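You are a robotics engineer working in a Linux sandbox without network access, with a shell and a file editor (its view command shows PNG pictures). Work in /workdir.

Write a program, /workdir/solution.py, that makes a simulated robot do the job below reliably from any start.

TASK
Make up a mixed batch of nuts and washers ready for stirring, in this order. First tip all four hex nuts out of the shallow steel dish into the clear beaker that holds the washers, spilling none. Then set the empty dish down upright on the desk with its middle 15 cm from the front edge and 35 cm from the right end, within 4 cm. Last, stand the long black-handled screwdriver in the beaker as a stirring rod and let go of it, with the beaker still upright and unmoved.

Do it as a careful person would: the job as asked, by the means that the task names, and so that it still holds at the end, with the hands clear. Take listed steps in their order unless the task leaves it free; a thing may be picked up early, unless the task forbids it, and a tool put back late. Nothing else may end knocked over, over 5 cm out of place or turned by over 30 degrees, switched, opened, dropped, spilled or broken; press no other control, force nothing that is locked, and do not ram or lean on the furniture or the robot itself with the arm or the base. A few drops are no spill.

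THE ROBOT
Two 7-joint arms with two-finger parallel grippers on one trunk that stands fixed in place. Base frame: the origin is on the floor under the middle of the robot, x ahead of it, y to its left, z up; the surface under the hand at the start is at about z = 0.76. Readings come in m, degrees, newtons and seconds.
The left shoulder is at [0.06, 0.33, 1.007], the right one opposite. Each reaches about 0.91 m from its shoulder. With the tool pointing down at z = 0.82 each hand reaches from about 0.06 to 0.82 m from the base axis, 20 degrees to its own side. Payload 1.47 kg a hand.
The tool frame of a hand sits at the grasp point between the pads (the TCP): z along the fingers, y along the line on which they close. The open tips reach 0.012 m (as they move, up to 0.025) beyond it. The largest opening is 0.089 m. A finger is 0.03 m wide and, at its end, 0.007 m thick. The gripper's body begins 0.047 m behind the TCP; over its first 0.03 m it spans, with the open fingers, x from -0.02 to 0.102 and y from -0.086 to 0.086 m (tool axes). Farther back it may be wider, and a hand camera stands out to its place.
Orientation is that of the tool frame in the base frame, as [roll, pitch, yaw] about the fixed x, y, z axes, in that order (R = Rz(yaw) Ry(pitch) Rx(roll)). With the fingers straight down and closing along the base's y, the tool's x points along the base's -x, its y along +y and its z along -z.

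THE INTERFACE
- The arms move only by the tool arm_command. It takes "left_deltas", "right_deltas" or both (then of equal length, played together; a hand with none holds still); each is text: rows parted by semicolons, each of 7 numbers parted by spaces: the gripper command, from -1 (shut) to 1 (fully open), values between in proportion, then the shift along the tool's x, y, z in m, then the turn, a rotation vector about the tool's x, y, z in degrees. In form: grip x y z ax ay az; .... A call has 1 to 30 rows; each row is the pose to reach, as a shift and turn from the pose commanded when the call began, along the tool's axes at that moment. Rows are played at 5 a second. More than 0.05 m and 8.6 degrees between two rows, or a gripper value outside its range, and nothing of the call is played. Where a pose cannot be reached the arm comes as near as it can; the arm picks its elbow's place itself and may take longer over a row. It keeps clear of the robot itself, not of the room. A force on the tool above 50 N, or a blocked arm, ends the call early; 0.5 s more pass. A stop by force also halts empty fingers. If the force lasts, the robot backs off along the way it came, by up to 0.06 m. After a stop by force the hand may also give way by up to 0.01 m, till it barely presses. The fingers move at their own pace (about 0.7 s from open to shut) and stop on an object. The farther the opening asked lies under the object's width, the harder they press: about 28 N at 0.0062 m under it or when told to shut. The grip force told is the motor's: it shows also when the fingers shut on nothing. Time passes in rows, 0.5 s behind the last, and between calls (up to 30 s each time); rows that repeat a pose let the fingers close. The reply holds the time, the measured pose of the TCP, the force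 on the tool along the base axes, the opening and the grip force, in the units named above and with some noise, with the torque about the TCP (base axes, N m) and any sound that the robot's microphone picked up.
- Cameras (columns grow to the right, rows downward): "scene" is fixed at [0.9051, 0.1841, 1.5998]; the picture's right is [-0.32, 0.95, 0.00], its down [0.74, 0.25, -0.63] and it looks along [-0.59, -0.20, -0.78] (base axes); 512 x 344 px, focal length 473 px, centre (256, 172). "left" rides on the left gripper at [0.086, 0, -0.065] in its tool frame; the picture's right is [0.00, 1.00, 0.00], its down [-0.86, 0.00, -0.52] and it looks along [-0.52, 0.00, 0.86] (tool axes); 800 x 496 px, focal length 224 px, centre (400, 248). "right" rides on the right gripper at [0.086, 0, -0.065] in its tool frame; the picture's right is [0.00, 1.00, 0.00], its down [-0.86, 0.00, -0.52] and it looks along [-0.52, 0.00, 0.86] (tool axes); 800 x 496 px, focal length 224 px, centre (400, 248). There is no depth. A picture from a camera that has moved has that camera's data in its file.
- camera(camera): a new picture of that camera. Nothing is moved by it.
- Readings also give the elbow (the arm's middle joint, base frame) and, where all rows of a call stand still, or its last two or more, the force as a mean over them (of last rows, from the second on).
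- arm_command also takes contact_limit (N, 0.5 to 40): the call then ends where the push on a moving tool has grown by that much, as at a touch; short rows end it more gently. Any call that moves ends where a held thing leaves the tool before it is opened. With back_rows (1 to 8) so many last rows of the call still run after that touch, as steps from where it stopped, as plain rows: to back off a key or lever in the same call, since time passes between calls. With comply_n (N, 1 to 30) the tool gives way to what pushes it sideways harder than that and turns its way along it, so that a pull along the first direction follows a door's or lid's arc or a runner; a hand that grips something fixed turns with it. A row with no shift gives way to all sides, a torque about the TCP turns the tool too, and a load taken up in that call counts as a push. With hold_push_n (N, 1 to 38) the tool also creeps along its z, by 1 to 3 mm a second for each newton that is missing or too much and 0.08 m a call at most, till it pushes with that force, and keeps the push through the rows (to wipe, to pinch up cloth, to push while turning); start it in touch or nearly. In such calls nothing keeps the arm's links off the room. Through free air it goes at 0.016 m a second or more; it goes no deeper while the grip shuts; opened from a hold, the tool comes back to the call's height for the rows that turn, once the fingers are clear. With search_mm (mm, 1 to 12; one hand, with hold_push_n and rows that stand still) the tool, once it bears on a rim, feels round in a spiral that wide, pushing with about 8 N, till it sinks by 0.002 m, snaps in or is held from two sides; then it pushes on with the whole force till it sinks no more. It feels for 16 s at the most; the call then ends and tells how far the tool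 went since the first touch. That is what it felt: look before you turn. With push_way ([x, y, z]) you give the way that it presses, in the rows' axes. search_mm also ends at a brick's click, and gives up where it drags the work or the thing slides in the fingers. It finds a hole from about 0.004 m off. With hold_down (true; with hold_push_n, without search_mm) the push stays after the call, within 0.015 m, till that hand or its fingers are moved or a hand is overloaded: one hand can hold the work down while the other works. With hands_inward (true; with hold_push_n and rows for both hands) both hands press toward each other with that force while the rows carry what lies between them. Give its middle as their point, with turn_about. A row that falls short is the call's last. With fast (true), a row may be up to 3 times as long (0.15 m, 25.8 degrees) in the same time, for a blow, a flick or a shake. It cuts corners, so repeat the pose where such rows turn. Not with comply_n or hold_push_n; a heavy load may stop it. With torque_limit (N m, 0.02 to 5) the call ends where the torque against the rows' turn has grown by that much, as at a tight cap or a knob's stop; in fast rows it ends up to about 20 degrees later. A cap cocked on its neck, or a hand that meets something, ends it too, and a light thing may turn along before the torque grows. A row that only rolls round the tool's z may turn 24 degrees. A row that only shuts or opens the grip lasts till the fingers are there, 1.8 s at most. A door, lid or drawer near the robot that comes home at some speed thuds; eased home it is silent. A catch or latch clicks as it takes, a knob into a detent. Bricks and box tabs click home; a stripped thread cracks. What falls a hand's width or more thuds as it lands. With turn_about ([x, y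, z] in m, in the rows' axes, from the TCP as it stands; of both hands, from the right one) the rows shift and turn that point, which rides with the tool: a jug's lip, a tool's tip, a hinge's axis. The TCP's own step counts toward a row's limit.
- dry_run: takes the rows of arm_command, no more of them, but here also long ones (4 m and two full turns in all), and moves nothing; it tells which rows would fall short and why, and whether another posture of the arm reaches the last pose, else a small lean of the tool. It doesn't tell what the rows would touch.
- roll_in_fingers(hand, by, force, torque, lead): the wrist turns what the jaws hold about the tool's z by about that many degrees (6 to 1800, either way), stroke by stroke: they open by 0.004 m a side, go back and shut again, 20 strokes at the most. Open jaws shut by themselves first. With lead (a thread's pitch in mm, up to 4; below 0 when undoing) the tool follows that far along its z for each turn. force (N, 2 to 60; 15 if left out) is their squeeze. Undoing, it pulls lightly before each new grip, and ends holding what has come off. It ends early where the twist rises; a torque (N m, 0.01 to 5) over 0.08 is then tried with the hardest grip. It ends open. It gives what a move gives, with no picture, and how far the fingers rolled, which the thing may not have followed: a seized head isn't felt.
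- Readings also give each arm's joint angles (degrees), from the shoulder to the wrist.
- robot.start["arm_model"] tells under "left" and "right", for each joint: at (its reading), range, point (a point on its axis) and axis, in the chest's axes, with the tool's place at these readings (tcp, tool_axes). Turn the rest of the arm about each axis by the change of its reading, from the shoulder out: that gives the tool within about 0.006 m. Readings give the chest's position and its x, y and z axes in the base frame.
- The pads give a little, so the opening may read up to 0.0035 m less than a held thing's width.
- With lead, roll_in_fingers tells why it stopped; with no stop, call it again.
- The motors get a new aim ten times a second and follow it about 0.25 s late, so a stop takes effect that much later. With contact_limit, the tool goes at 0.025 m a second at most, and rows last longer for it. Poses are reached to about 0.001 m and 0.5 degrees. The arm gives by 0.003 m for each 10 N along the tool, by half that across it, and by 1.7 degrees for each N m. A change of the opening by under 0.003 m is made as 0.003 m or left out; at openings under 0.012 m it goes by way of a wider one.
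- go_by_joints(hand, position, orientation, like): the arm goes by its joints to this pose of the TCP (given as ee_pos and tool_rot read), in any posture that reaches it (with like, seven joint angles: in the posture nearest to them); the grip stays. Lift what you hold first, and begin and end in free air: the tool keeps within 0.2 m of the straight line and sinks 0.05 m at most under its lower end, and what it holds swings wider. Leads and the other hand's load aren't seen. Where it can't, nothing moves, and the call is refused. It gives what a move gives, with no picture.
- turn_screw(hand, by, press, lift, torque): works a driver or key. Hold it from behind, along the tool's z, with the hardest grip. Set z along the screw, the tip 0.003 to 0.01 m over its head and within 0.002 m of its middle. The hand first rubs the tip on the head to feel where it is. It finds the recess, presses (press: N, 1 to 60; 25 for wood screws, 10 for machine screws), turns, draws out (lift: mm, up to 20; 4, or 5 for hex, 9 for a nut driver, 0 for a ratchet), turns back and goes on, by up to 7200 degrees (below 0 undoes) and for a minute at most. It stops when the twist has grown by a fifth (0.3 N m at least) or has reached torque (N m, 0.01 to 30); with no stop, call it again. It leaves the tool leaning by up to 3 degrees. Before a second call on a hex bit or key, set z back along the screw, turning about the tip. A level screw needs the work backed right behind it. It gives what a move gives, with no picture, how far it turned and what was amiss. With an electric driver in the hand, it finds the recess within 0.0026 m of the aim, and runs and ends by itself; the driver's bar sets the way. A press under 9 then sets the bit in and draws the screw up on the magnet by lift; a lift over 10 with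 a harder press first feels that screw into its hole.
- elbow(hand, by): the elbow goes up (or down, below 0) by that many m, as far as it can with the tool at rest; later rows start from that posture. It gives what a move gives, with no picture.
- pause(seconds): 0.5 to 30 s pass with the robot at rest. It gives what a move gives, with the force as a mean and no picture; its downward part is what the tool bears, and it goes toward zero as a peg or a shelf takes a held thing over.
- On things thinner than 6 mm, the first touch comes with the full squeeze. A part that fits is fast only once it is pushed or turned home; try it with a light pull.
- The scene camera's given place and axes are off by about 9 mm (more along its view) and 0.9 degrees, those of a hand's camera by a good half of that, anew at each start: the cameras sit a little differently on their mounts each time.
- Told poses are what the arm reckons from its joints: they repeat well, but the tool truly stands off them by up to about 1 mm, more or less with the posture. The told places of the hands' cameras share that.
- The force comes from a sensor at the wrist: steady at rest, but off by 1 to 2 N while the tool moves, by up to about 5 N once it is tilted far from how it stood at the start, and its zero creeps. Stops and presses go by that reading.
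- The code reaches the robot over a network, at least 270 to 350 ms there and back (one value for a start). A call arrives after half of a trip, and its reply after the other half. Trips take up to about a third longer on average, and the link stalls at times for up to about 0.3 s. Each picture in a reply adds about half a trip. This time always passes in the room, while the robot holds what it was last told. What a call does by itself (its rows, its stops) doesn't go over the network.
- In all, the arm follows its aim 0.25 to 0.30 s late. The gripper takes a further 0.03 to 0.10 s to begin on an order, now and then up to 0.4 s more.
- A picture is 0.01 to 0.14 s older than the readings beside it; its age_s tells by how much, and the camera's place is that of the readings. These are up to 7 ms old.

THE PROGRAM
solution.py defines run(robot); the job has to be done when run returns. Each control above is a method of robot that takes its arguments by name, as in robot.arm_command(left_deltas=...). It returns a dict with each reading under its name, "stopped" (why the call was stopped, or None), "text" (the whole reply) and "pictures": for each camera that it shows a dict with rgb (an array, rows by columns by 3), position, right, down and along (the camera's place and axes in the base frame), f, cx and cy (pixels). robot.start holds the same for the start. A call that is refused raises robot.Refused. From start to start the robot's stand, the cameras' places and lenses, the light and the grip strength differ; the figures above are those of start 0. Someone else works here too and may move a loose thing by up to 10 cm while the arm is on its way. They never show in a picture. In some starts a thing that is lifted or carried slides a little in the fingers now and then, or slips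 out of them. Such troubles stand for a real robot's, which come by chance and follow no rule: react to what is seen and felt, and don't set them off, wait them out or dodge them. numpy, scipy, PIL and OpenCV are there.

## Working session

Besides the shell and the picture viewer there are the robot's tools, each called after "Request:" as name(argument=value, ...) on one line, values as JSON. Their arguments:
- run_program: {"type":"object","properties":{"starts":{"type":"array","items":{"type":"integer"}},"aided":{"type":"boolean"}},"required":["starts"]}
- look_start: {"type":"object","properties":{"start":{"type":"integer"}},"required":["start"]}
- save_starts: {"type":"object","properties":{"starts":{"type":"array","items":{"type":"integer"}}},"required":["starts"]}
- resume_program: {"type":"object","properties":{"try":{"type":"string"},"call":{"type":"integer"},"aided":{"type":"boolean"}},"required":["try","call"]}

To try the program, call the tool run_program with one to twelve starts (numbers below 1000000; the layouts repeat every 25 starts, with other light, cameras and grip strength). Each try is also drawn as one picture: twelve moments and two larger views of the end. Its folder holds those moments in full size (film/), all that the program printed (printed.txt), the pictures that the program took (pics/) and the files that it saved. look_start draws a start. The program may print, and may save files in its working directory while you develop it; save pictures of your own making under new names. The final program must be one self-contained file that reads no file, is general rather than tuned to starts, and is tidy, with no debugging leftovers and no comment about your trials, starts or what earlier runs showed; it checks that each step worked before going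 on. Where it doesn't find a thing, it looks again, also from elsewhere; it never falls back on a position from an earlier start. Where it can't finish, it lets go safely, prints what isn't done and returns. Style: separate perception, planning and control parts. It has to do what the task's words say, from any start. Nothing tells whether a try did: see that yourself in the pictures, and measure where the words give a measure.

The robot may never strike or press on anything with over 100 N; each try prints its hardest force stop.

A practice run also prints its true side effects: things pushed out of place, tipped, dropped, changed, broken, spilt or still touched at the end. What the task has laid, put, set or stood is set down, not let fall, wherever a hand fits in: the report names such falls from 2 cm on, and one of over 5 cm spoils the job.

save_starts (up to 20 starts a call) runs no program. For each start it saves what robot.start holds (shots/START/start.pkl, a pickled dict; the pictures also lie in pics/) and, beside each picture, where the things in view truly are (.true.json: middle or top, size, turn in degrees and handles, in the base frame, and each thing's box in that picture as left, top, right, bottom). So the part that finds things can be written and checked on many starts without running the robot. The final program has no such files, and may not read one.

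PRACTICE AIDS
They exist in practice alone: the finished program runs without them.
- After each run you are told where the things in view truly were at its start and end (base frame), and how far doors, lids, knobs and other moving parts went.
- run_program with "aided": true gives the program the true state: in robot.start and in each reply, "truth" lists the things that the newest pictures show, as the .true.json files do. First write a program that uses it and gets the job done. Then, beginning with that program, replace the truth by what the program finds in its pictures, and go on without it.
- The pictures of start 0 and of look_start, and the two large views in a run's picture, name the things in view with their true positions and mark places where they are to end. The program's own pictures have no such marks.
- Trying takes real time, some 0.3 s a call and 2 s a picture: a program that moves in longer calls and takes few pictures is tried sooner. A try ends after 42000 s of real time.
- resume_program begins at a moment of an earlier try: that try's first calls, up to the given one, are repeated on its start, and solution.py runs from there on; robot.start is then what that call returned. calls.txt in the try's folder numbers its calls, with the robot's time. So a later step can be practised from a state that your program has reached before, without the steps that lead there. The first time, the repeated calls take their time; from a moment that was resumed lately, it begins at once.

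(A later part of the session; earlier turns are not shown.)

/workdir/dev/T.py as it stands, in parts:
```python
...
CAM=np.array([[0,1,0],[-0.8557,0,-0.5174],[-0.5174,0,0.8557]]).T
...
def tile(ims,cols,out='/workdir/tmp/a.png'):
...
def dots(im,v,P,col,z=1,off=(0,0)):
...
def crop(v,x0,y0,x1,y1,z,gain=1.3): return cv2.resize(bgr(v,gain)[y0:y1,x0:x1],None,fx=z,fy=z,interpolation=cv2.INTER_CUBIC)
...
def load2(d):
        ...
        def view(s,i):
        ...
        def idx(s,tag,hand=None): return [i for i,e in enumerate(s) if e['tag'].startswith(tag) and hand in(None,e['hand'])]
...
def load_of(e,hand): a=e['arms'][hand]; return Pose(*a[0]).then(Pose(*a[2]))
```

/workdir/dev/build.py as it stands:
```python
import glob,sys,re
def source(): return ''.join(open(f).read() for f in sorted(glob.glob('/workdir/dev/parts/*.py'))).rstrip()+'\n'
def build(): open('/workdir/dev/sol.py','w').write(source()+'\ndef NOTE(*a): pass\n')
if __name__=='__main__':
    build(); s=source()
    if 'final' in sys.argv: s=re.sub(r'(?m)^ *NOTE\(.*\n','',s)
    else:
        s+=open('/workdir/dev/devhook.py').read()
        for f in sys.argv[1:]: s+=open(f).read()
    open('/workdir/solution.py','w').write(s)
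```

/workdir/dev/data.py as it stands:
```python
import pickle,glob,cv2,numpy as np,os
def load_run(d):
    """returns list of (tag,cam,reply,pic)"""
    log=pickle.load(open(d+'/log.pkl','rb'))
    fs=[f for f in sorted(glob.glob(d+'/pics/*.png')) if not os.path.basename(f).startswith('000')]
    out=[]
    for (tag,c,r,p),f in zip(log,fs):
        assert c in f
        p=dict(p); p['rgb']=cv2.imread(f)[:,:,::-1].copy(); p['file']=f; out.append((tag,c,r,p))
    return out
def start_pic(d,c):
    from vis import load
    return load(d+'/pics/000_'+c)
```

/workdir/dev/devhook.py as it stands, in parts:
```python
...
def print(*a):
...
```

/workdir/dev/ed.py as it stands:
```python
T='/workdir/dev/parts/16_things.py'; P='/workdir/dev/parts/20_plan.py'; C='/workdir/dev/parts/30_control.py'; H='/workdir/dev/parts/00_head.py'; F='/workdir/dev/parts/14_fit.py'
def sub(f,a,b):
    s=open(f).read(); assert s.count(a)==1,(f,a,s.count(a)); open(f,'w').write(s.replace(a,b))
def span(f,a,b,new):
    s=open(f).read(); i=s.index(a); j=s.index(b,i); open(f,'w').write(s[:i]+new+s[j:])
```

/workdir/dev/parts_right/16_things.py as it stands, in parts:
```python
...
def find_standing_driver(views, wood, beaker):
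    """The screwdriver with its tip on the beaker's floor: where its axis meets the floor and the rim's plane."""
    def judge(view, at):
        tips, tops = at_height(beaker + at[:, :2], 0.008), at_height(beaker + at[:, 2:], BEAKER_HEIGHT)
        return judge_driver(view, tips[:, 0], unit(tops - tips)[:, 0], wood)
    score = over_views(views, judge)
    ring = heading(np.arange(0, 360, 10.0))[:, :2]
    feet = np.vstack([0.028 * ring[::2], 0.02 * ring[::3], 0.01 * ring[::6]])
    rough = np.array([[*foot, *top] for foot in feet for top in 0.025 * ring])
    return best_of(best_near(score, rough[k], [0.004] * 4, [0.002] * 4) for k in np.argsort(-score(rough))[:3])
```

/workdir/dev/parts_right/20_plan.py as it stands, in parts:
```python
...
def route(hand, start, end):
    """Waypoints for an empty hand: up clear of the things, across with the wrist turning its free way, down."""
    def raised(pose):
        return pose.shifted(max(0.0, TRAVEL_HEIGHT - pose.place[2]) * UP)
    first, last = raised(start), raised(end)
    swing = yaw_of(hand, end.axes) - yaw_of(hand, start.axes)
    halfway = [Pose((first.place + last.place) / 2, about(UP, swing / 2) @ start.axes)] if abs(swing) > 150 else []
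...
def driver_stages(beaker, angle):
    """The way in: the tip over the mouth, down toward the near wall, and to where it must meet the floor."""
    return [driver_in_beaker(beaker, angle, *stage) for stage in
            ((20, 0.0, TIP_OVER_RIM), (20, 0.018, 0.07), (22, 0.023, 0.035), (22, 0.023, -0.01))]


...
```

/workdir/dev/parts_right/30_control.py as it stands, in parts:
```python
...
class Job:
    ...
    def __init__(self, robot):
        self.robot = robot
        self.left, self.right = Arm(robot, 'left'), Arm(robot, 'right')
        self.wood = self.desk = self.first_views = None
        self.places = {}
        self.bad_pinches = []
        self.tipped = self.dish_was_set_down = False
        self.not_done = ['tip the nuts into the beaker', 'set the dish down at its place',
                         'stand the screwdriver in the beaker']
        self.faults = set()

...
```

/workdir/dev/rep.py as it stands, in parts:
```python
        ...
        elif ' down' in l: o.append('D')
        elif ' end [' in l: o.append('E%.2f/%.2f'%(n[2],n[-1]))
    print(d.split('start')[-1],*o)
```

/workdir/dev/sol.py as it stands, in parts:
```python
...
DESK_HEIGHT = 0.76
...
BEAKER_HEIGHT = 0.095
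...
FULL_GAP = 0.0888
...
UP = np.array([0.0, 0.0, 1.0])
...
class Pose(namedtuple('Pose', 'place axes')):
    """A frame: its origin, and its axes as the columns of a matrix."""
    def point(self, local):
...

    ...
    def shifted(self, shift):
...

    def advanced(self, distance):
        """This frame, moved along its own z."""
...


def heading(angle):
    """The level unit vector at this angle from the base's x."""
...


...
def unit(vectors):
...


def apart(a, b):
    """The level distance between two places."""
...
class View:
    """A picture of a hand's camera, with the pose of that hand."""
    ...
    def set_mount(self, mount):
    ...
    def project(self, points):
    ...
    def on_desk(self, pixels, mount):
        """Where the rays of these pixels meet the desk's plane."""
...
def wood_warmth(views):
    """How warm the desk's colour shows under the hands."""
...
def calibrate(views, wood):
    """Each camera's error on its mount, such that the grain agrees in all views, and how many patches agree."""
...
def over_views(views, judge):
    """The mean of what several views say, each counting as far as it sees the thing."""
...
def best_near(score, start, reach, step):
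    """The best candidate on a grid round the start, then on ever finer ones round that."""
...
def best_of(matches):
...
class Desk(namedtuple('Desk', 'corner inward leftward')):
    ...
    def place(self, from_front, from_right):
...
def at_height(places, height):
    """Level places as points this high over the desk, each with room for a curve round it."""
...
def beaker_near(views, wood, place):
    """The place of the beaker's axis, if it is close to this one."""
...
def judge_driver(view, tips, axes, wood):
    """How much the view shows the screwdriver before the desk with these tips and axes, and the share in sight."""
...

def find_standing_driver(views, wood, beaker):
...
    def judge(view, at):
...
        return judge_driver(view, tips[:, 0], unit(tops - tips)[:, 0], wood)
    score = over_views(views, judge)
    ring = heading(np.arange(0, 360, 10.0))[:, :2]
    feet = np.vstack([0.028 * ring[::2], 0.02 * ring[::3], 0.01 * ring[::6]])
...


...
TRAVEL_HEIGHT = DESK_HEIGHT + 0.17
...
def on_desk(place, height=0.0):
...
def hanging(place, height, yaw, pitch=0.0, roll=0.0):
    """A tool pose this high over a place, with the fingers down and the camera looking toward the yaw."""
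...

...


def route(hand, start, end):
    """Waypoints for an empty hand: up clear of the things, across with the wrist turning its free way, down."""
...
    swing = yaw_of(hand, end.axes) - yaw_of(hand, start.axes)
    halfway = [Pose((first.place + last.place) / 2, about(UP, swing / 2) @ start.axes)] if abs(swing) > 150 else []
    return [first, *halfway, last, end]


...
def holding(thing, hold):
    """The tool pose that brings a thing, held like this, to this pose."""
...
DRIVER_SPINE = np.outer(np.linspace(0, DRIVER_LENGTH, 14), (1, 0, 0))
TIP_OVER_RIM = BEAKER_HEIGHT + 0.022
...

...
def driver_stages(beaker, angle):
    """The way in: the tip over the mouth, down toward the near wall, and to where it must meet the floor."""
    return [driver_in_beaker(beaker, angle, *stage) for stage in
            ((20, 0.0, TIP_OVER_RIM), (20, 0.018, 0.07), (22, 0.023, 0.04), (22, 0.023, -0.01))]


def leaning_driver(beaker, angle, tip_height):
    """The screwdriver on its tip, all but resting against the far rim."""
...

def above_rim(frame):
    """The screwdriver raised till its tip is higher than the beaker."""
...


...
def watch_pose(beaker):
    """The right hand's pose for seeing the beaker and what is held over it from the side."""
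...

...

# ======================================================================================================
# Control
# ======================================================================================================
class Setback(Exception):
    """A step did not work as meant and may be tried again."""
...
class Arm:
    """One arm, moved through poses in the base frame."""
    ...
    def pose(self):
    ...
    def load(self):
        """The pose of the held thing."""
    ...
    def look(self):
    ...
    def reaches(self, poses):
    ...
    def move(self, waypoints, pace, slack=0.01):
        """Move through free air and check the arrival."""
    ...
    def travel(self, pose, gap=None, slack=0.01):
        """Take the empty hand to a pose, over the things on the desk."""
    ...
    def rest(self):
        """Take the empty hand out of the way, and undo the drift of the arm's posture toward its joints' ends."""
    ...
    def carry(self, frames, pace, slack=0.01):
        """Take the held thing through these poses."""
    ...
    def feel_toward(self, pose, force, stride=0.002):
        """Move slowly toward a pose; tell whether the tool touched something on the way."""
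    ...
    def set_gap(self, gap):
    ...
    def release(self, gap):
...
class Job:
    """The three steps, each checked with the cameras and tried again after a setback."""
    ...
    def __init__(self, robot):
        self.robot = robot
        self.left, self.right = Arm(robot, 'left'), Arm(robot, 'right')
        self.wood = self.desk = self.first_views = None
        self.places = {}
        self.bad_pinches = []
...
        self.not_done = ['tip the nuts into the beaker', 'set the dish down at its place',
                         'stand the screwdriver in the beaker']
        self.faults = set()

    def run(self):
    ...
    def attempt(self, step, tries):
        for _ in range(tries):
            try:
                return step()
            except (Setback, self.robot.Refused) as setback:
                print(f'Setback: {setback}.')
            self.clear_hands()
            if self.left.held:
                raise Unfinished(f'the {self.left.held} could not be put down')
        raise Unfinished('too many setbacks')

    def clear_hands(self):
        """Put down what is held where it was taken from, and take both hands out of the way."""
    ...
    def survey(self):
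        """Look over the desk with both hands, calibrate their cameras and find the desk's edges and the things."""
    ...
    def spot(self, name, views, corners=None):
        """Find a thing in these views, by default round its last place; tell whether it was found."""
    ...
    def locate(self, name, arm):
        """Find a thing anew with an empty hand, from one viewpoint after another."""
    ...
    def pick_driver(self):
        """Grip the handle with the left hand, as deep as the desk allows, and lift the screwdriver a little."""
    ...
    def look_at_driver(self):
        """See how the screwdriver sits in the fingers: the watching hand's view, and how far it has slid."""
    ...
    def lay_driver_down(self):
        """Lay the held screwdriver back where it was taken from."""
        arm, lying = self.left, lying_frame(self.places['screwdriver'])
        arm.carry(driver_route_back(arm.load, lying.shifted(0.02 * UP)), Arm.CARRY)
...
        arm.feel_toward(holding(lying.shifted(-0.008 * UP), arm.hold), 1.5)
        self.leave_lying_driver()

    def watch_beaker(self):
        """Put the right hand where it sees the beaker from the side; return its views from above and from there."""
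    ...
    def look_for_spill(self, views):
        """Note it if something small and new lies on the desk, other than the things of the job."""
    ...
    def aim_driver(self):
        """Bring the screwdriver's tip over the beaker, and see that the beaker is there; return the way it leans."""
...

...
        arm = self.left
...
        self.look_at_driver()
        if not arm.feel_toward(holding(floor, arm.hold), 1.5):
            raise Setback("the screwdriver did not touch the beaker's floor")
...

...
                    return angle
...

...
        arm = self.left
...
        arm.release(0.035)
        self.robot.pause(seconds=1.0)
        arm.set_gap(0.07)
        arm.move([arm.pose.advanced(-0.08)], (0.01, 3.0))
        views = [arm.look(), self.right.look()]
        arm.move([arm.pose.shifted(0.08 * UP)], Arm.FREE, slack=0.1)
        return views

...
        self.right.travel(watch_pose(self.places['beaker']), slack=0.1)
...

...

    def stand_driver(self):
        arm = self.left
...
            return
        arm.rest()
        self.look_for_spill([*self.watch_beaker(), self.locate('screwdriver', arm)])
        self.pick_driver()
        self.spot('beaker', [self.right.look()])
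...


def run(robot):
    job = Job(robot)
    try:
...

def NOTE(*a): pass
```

```bash
cd /workdir/dev && cat > /tmp/e.py <<'E'
import sys; sys.path.insert(0,'/workdir/dev')
from ed import *
span(T,"def find_standing_driver(","    return best_of(best_near(score, rough[k]",'''def find_standing_driver(views, wood, beaker):
    """The screwdriver in the beaker: its tip's place, where its axis meets the rim's plane, and its tip's height."""
    def judge(view, at):
        tips, tops = at_height(beaker + at[:, :2], at[:, 4]), at_height(beaker + at[:, 2:4], BEAKER_HEIGHT)
        return judge_driver(view, tips[:, 0], unit(tops - tips)[:, 0], wood)
    score = over_views(views, judge)
    ring = heading(np.arange(0, 360, 10.0))[:, :2]
    feet = np.vstack([0.028 * ring[::2], 0.02 * ring[::3], 0.01 * ring[::6]])
    rough = np.array([[*foot, *top, height] for height, outward in ((0.008, 0.025), (0.018, 0.028), (0.028, 0.031))
                      for foot in feet for top in outward * ring])
''')
sub(T,"    return best_of(best_near(score, rough[k], [0.004] * 4, [0.002] * 4) for k in np.argsort(-score(rough))[:3])",
"    return best_of(best_near(score, start, [0.004] * 4 + [0], [0.002] * 5)\n                   for start in rough[np.argsort(-score(rough))[:4]])")
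sub(P,"(22, 0.023, 0.035), (22, 0.023, -0.01))]","(22, 0.023, 0.04), (22, 0.023, -0.01))]")
sub(P,"TIP_OVER_RIM = BEAKER_HEIGHT + 0.022\n","TIP_OVER_RIM = BEAKER_HEIGHT + 0.022\nFOOTING_TURNS = np.array([0.0, -40.0, 35.0, -75.0])\n")
sub(P,'''def above_rim(frame):
    """The screwdriver raised till its tip is higher than the beaker."""
    return frame.shifted(max(0.0, DESK_HEIGHT + TIP_OVER_RIM - frame.place[2]) * UP)
''','''def above_rim(frame):
    """The screwdriver raised till its tip is higher than the beaker."""
    return raised(frame, DESK_HEIGHT + TIP_OVER_RIM)
''')
sub(P,'''    def raised(pose):
        return pose.shifted(max(0.0, TRAVEL_HEIGHT - pose.place[2]) * UP)
    first, last = raised(start), raised(end)
''','''    first, last = raised(start, TRAVEL_HEIGHT), raised(end, TRAVEL_HEIGHT)
''')
sub(P,'''def route(hand, start, end):''','''def raised(pose, level):
    """This pose, lifted as far as it lies under that level."""
    return pose.shifted(max(0.0, level - pose.place[2]) * UP)


def route(hand, start, end):''')
s=open(P).read()
open(P,'w').write(s+'''

def second_look_pose(beaker):
    """The left hand's pose for seeing the beaker from well above a screwdriver that stands in it."""
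    return hanging(beaker + (-0.03, 0.07), 0.27, 100)
''')
sub(C,'''        self.clear_hands()
        self.survey()
''','''        self.clear_hands()
        self.attempt(self.survey, 2)
''')
sub(C,"self.tipped = self.dish_was_set_down = False","self.tipped = self.dish_was_set_down = self.driver_went_in = False")
sub(C,'''        arm.feel_toward(holding(lying.shifted(-0.008 * UP), arm.hold), 1.5)
''','''        self.driver_went_in = False
        arm.feel_toward(holding(lying.shifted(-0.008 * UP), arm.hold), 1.5)
''')
span(C,"    def stand_driver(self):","def run(robot):",'''    def touch_floor(self, angle):
        """Lower the tip within the beaker, with the screwdriver leaning this way; return how high it touches."""
        arm = self.left
        above, floor = driver_stages(self.places['beaker'], angle)[-2:]
        arm.carry([raised(arm.load, above.place[2]), above], (0.01, 3.0))
        self.look_at_driver()
        if not arm.feel_toward(holding(floor, arm.hold), 1.5):
            raise Setback("the screwdriver did not touch the beaker's floor")
        NOTE('touch', arm.load.place[2] - DESK_HEIGHT, angle)
        return arm.load.place[2] - DESK_HEIGHT

    def find_footing(self, first):
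        """Try places along the wall for the tip, which stands badly on a nut; return the way to lean from the best."""
        arm, heights = self.left, {}
        for angle in first + FOOTING_TURNS:
            if arm.reaches([holding(frame, arm.hold) for frame in driver_stages(self.places['beaker'], angle)[-2:]]):
                heights[angle] = self.touch_floor(angle)
                if heights[angle] < CLEAR_FLOOR:
                    return angle
        lowest = min(heights, key=heights.get, default=first)
        self.touch_floor(lowest)
        return lowest

    def let_driver_lean(self, angle):
        """Lean the screwdriver to the rim, let go and draw the hand away; return the views of how it then stands."""
        arm = self.left
        arm.carry([leaning_driver(self.places['beaker'], angle, arm.load.place[2] - DESK_HEIGHT)], (0.005, 1.0))
        arm.release(0.035)
        self.robot.pause(seconds=1.0)
        arm.set_gap(0.07)
        arm.move([arm.pose.advanced(-0.08)], (0.01, 3.0))
        views = [arm.look(), self.right.look()]
        arm.move([arm.pose.shifted(0.08 * UP)], Arm.FREE, slack=0.1)
        return views

    def look_again_at_beaker(self):
        self.right.travel(watch_pose(self.places['beaker']), slack=0.1)
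        self.left.travel(second_look_pose(self.places['beaker']), slack=0.1)
        return [self.left.look(), self.right.look()]

    def driver_stands(self, views):
        """Whether the screwdriver shows standing in the beaker; note it if the beaker then isn't at its place."""
        beaker = beaker_near(views, self.wood, self.places['beaker'])
        standing = find_standing_driver(views, self.wood, beaker.at)
        NOTE('end', beaker, standing)
        if standing.score < 0.35:
            return False
        if beaker.score < 0.35 or apart(beaker.at, self.places['beaker']) > 0.01:
            self.faults.add('the beaker does not seem to stand where it stood')
        return True

    def stand_driver(self):
        arm = self.left
        if self.driver_went_in and self.driver_stands(self.look_again_at_beaker()):
            return
        arm.rest()
        self.look_for_spill([*self.watch_beaker(), self.locate('screwdriver', arm)])
        self.pick_driver()
        self.spot('beaker', [self.right.look()])
        angle = self.aim_driver()
        self.driver_went_in = True
        arm.carry(driver_stages(self.places['beaker'], angle)[:-1], (0.01, 3.0))
        views = self.let_driver_lean(self.find_footing(angle))
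        if not self.driver_stands(views):
            raise Setback('the screwdriver is not to be seen in the beaker')


''')
sub(P,"FOOTING_TURNS =","CLEAR_FLOOR = 0.0095\nFOOTING_TURNS =")
E
python3 /tmp/e.py && python3 build.py && cat > t_x.py <<'E'
from T import *
import json
d='/workdir/runs/021_start2021'
def V(n,gap=FULL_GAP):
    p=json.load(open(f'{d}/pics/{n}.json')); p['rgb']=cv2.imread(f'{d}/pics/{n}.png')[:,:,::-1]
    C=np.array([p['right'],p['down'],p['along']]).T; Rt=C@CAM.T; u,_,w=np.linalg.svd(Rt); Rt=u@w
    return View(p,n.split('_')[1],Pose(np.array(p['position'])-Rt@[0.086,0,-0.065],Rt),gap,np.zeros(6))
sv=[V(n) for n in '002_right 005_right 010_left 013_left 015_left 018_left'.split()]
w=wood_warmth(sv); m,_=calibrate(sv,w); vs=[V('105_left',.07),V('106_right')]
for v in vs: v.set_mount(m[v.hand])
t=time.time(); print('2021',find_standing_driver(vs,w,beaker_near(vs,w,np.array([.57,.03])).at),time.time()-t)
pos=[];neg=[]
for d in sorted(glob.glob('/workdir/runs/01[578]_*')):
    L=load2(d); i=L.idx('stand_driver/attempt','left')[-1]; vs=[L.view(i),L.view(i+1)]; w=L[i]['wood']; b=L[i]['places']['beaker']
    r=find_standing_driver(vs,w,beaker_near(vs,w,b).at); pos.append('%.2f(%d)'%(r.score,r.at[4]*1e3))
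    j=L.idx('watch_beaker')[-1]; vs=[L.view(j),L.view(j+1)]
    neg.append('%.2f'%find_standing_driver(vs,w,b).score)
print(*pos); print(*neg)
E
python3 t_x.py
```

```text
2021 Match(at=array([-0.028, -0.009,  0.027,  0.006,  0.028]), score=0.5329589026492266) 0.7884235382080078
0.46(8) 0.53(8) 0.56(8) 0.55(8) 0.56(8) 0.55(8) 0.49(18) 0.56(8) 0.50(8) 0.56(8) 0.50(8) 0.50(8) 0.56(8) 0.54(8) 0.52(8) 0.56(8) 0.49(8) 0.54(8) 0.53(8) 0.56(8) 0.55(8) 0.59(8)
0.18 0.20 0.26 0.16 0.20 0.19 0.22 0.21 0.21 0.20 0.18 0.20 0.17 0.18 0.20 0.21 0.18 0.19 0.19 0.15 0.20 0.21
```

```bash
cd /workdir/dev && cat > inj_foot.py <<'E'


# ---- injection: probe all places, end on a chosen one, and miss the first final look ----
_tf, _ds = Job.touch_floor, Job.driver_stands
_F = dict(n=0)
def _tf2(self, angle):
    h = _tf(self, angle); _F['n'] += 1
    b = self.places['beaker']
    want = (4 if b[0] < .545 else 3 if b[1] < .005 else 2 if b[1] > .055 else 4)
    return 0.015 if _F['n'] == want else 0.02
def _ds2(self, views):
    r = _ds(self, views)
    if not _F.get('missed'): _F['missed'] = 1; return False
    return r
Job.touch_floor, Job.driver_stands = _tf2, _ds2
E
python3 build.py inj_foot.py; sed -i "s/o.append('E%.2f\/%.2f'%(n\[2\],n\[-1\]))/o.append('E%.2f\/%.2f(%d)'%(n[2],n[-1],n[-2]*1e3))/" rep.py
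```

```text
(no output)
```

Request:
run_program(starts=[55,56,57,58], aided=true)

```text
start 55: the program ran to its end; ended at 395 s after 181 calls; force stops 0; side effects: beaker was pushed out of place; picture: runs/024_start55/film.png
truly, at the start (base frame, m): fuse dish middle [0.59, -0.18, 0.77], turned -90.0 degrees; lab beaker middle [0.57, -0.018, 0.807], turned -90.0 degrees; nut middle [0.577, -0.167, 0.768], turned -90.0 degrees; nut middle [0.577, -0.193, 0.768], turned -90.0 degrees; nut middle [0.603, -0.167, 0.768], turned -90.0 degrees; nut middle [0.603, -0.193, 0.768], turned -90.0 degrees; desk front top [0.5, 0.2, 0.76], turned -90.0 degrees; flat screwdriver middle [0.522, 0.12, 0.769], turned -71.0 degrees
truly, at the end (base frame, m): fuse dish middle [0.515, -0.256, 0.77], turned -101.0 degrees; lab beaker middle [0.533, 0.019, 0.807], turned -107.0 degrees; nut middle [0.537, 0.018, 0.77], turned -168.0 degrees; nut middle [0.537, -0.004, 0.771], turned 173.0 degrees; nut middle [0.542, 0.035, 0.772], turned 30.0 degrees; nut middle [0.555, 0.018, 0.768], turned 148.0 degrees; desk front top [0.5, 0.2, 0.76], turned -90.0 degrees; flat screwdriver middle [0.557, -0.011, 0.864], turned -149.0 degrees; test probe middle [0.664, 0.462, 0.768], turned 108.0 degrees; tester switch middle [0.742, 0.269, 0.814], turned to -10.0 degrees (shut -10.0, open 10.0); test probe middle [0.69, 0.453, 0.768], turned 104.0 degrees; fuse holder cap middle [0.742, 0.228, 0.821], turned -90.0 degrees
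truly, parts that move: soldering iron power key slides from 0 (shut) to 1 (open) mm: -0 at the start, -0 to -0 on the way, -0 at the end; tester switch turns from -10 (shut) to 10 (open) degrees: -10 at the start, -10 to -10 on the way, -10 at the end; monitor power key slides from 0 (shut) to 1 (open) mm: -0 at the start, -0 to -0 on the way, -0 at the end; fuel gauge needle turns from 0 (shut) to 100 (open) degrees: -0 at the start, -0 to -0 on the way, -0 at the end
194 Setback: the screwdriver is not to be seen in the beaker.
315 Setback: the desk or a thing on it was not found.
382 Setback: the desk or a thing on it was not found.
391 Giving up: too many setbacks. Not done: stand the screwdriver in the beaker.

start 56: the program ran to its end; ended at 390 s after 175 calls; force stops 0; side effects: beaker tipped; washer tipped; beaker was pushed out of place; washer was pushed out of place; washer was pushed out of place; washer was pushed out of place; picture: runs/024_start56/film.png
truly, at the start (base frame, m): fuse dish middle [0.59, -0.08, 0.77], turned -90.0 degrees; lab beaker middle [0.57, 0.082, 0.807], turned -90.0 degrees; nut middle [0.577, -0.067, 0.768], turned -90.0 degrees; nut middle [0.577, -0.093, 0.768], turned -90.0 degrees; nut middle [0.603, -0.067, 0.768], turned -90.0 degrees; nut middle [0.603, -0.093, 0.768], turned -90.0 degrees; desk front top [0.5, 0.3, 0.76], turned -90.0 degrees; flat screwdriver middle [0.522, 0.22, 0.769], turned -71.0 degrees
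truly, at the end (base frame, m): fuse dish middle [0.519, -0.153, 0.77], turned -100.0 degrees; lab beaker middle [0.59, 0.081, 0.794], turned -115.0 degrees; desk front top [0.5, 0.3, 0.76], turned -90.0 degrees; flat screwdriver middle [0.651, 0.055, 0.771], turned -108.0 degrees; fuse holder cap middle [0.742, 0.328, 0.821], turned -90.0 degrees; tester switch middle [0.742, 0.369, 0.814], turned to -10.0 degrees (shut -10.0, open 10.0)
truly, parts that move: tester switch turns from -10 (shut) to 10 (open) degrees: -10 at the start, -10 to -10 on the way, -10 at the end; soldering iron power key slides from 0 (shut) to 1 (open) mm: -0 at the start, -0 to -0 on the way, -0 at the end; fuel gauge needle turns from 0 (shut) to 100 (open) degrees: -0 at the start, -0 to -0 on the way, -0 at the end; monitor power key slides from 0 (shut) to 1 (open) mm: -0 at the start, -0 to -0 on the way, -0 at the end
205 Setback: the screwdriver is not to be seen in the beaker.
312 Setback: the desk or a thing on it was not found.
378 Setback: the desk or a thing on it was not found.
387 Giving up: too many setbacks. Not done: stand the screwdriver in the beaker.

start 57: the program ran to its end; ended at 403 s after 185 calls; force stops 0; side effects: none; picture: runs/024_start57/film.png
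truly, at the start (base frame, m): fuse dish middle [0.59, -0.13, 0.77], turned -90.0 degrees; lab beaker middle [0.57, 0.032, 0.807], turned -90.0 degrees; nut middle [0.577, -0.117, 0.768], turned -90.0 degrees; nut middle [0.577, -0.143, 0.768], turned -90.0 degrees; nut middle [0.603, -0.117, 0.768], turned -90.0 degrees; nut middle [0.603, -0.143, 0.768], turned -90.0 degrees; desk front top [0.5, 0.25, 0.76], turned -90.0 degrees; flat screwdriver middle [0.522, 0.17, 0.769], turned -71.0 degrees
truly, at the end (base frame, m): fuse dish middle [0.518, -0.202, 0.77], turned -91.0 degrees; lab beaker middle [0.527, 0.035, 0.807], turned -97.0 degrees; nut middle [0.545, 0.046, 0.768], turned 10.0 degrees; nut middle [0.546, 0.029, 0.771], turned 73.0 degrees; nut middle [0.529, 0.055, 0.768], turned 45.0 degrees; desk front top [0.5, 0.25, 0.76], turned -90.0 degrees; flat screwdriver middle [0.558, 0.012, 0.864], turned -124.0 degrees; test probe middle [0.664, 0.512, 0.768], turned 108.0 degrees
truly, parts that move: tester switch turns from -10 (shut) to 10 (open) degrees: -10 at the start, -10 to -10 on the way, -10 at the end; soldering iron power key slides from 0 (shut) to 1 (open) mm: -0 at the start, -0 to -0 on the way, -0 at the end; monitor power key slides from 0 (shut) to 1 (open) mm: -0 at the start, -0 to -0 on the way, -0 at the end; fuel gauge needle turns from 0 (shut) to 100 (open) degrees: -0 at the start, -0 to -0 on the way, -0 at the end
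210 Setback: the screwdriver is not to be seen in the beaker.
327 Setback: the desk or a thing on it was not found.
392 Setback: the desk or a thing on it was not found.
400 Giving up: too many setbacks. Not done: stand the screwdriver in the beaker.

start 58: the program ran to its end; ended at 302 s after 137 calls; force stops 0; side effects: none; picture: runs/024_start58/film.png
truly, at the start (base frame, m): fuse dish middle [0.54, -0.13, 0.77], turned -90.0 degrees; lab beaker middle [0.52, 0.032, 0.807], turned -90.0 degrees; nut middle [0.527, -0.117, 0.768], turned -90.0 degrees; nut middle [0.527, -0.143, 0.768], turned -90.0 degrees; nut middle [0.553, -0.117, 0.768], turned -90.0 degrees; nut middle [0.553, -0.143, 0.768], turned -90.0 degrees; desk front top [0.45, 0.25, 0.76], turned -90.0 degrees; flat screwdriver middle [0.472, 0.17, 0.769], turned -71.0 degrees
truly, at the end (base frame, m): fuse dish middle [0.472, -0.195, 0.77], turned -101.0 degrees; lab beaker middle [0.475, 0.047, 0.807], turned -60.0 degrees; nut middle [0.477, 0.024, 0.771], turned -96.0 degrees; nut middle [0.493, 0.032, 0.769], turned -75.0 degrees; nut middle [0.481, 0.046, 0.77], turned 103.0 degrees; nut middle [0.498, 0.048, 0.771], turned 43.0 degrees; desk front top [0.45, 0.25, 0.76], turned -90.0 degrees; flat screwdriver middle [0.505, 0.024, 0.864], turned -136.0 degrees; tester switch middle [0.692, 0.319, 0.814], turned to -10.0 degrees (shut -10.0, open 10.0); fuse holder cap middle [0.692, 0.278, 0.821], turned -90.0 degrees; test probe middle [0.614, 0.512, 0.768], turned 108.0 degrees; fuel gauge tester middle [0.721, 0.33, 0.795], turned -90.0 degrees
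truly, parts that move: soldering iron power key slides from 0 (shut) to 1 (open) mm: -0 at the start, -0 to -0 on the way, -0 at the end; tester switch turns from -10 (shut) to 10 (open) degrees: -10 at the start, -10 to -10 on the way, -10 at the end; monitor power key slides from 0 (shut) to 1 (open) mm: -0 at the start, -0 to -0 on the way, -0 at the end
134 Setback: the screwdriver has slid in the fingers.
265 Setback: the screwdriver is not to be seen in the beaker.
298 Not as asked: the beaker does not seem to stand where it stood.
```

```bash
cd /workdir/dev && python3 rep.py 024; grep -c DRY ../runs/024_*/log.txt | sed 's/.*start//; s/.log.txt//' | tr '\n' ' '
```

```text
55 P54 2 -0 2 1 6 4 D S2/0(0.64) S-0/1(0.49) T-67500 S0/1(0.35) T11 T-67500 S-1/22(0.33) T-2 T-66800 S1/-1(0.25) T9 T-66300 S0/2(0.30) T14 E0.02/0.30(18) <Setback: the screwdriver is not to be seen in the beaker.> E0.03/0.29(18) <Setback: the desk or a thing on it was not found.> <Setback: the desk or a thing on it was not found.> <Giving up: too many setbacks. Not done: stand the screwdrive>
56 P54 2 1 2 1 2 3 D S-1/2(0.63) S1/1(0.60) T-66000 S0/2(0.44) T-0 T-65300 S0/22(0.30) T-3 T-65500 S0/-0(0.39) T33 T-65200 S1/0(0.41) T7 E0.12/0.25(8) <Setback: the screwdriver is not to be seen in the beaker.> E0.12/0.27(8) <Setback: the desk or a thing on it was not found.> <Setback: the desk or a thing on it was not found.> <Giving up: too many setbacks. Not done: stand the screwdrive>
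57 P51 2 2 1 3 3 4 D S2/1(0.64) S-0/1(0.48) T-63300 S-0/1(0.33) T0 T-63700 S3/20(0.34) T-4 T-63000 S-1/2(0.54) T39 T-64200 S0/2(0.39) T10 T-63500 S0/1(0.42) T10 E0.02/0.32(8) <Setback: the screwdriver is not to be seen in the beaker.> E0.02/0.29(8) <Setback: the desk or a thing on it was not found.> <Setback: the desk or a thing on it was not found.> <Giving up: too many setbacks. Not done: stand the screwdrive>
58 P52 1 2 3 3 3 3 D S4/-2(0.57) <Setback: the screwdriver has slid in the fingers.> S2/2(0.59) S-0/1(0.50) T-64200 S-1/2(0.35) T0 T-64100 S4/20(0.34) T-5 T-63700 S-0/2(0.60) T5 T-64400 S0/4(0.37) T6 T-65000 S-0/5(0.32) T6 E0.02/0.34(28) <Setback: the screwdriver is not to be seen in the beaker.> E0.04/0.36(28) <Not as asked: the beaker does not seem to stand where it sto>
55:1 56:1 57:0 58:0 
```

```bash
cd /workdir/dev && cat > t_x.py <<'E'
from T import *
L=load2('/workdir/runs/024_start57')
ims=[]
for i in L.idx('look_at_driver/touch_floor')[:4]:
    v=L.view(i); b=L[i]['places']['beaker']; c=v.project(on_desk(b,0.1)).astype(int)
    x0,y0=c[0]-130,c[1]-130
    im=crop(v,x0,y0,x0+300,y0+260,2,1.3); dots(im,v,load_of(L[i],'left').point(DRIVER_SPINE),(0,255,0),2,(x0,y0)); ims.append(im)
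tile(ims,2)
E
python3 t_x.py
```

```text
(no output)
```

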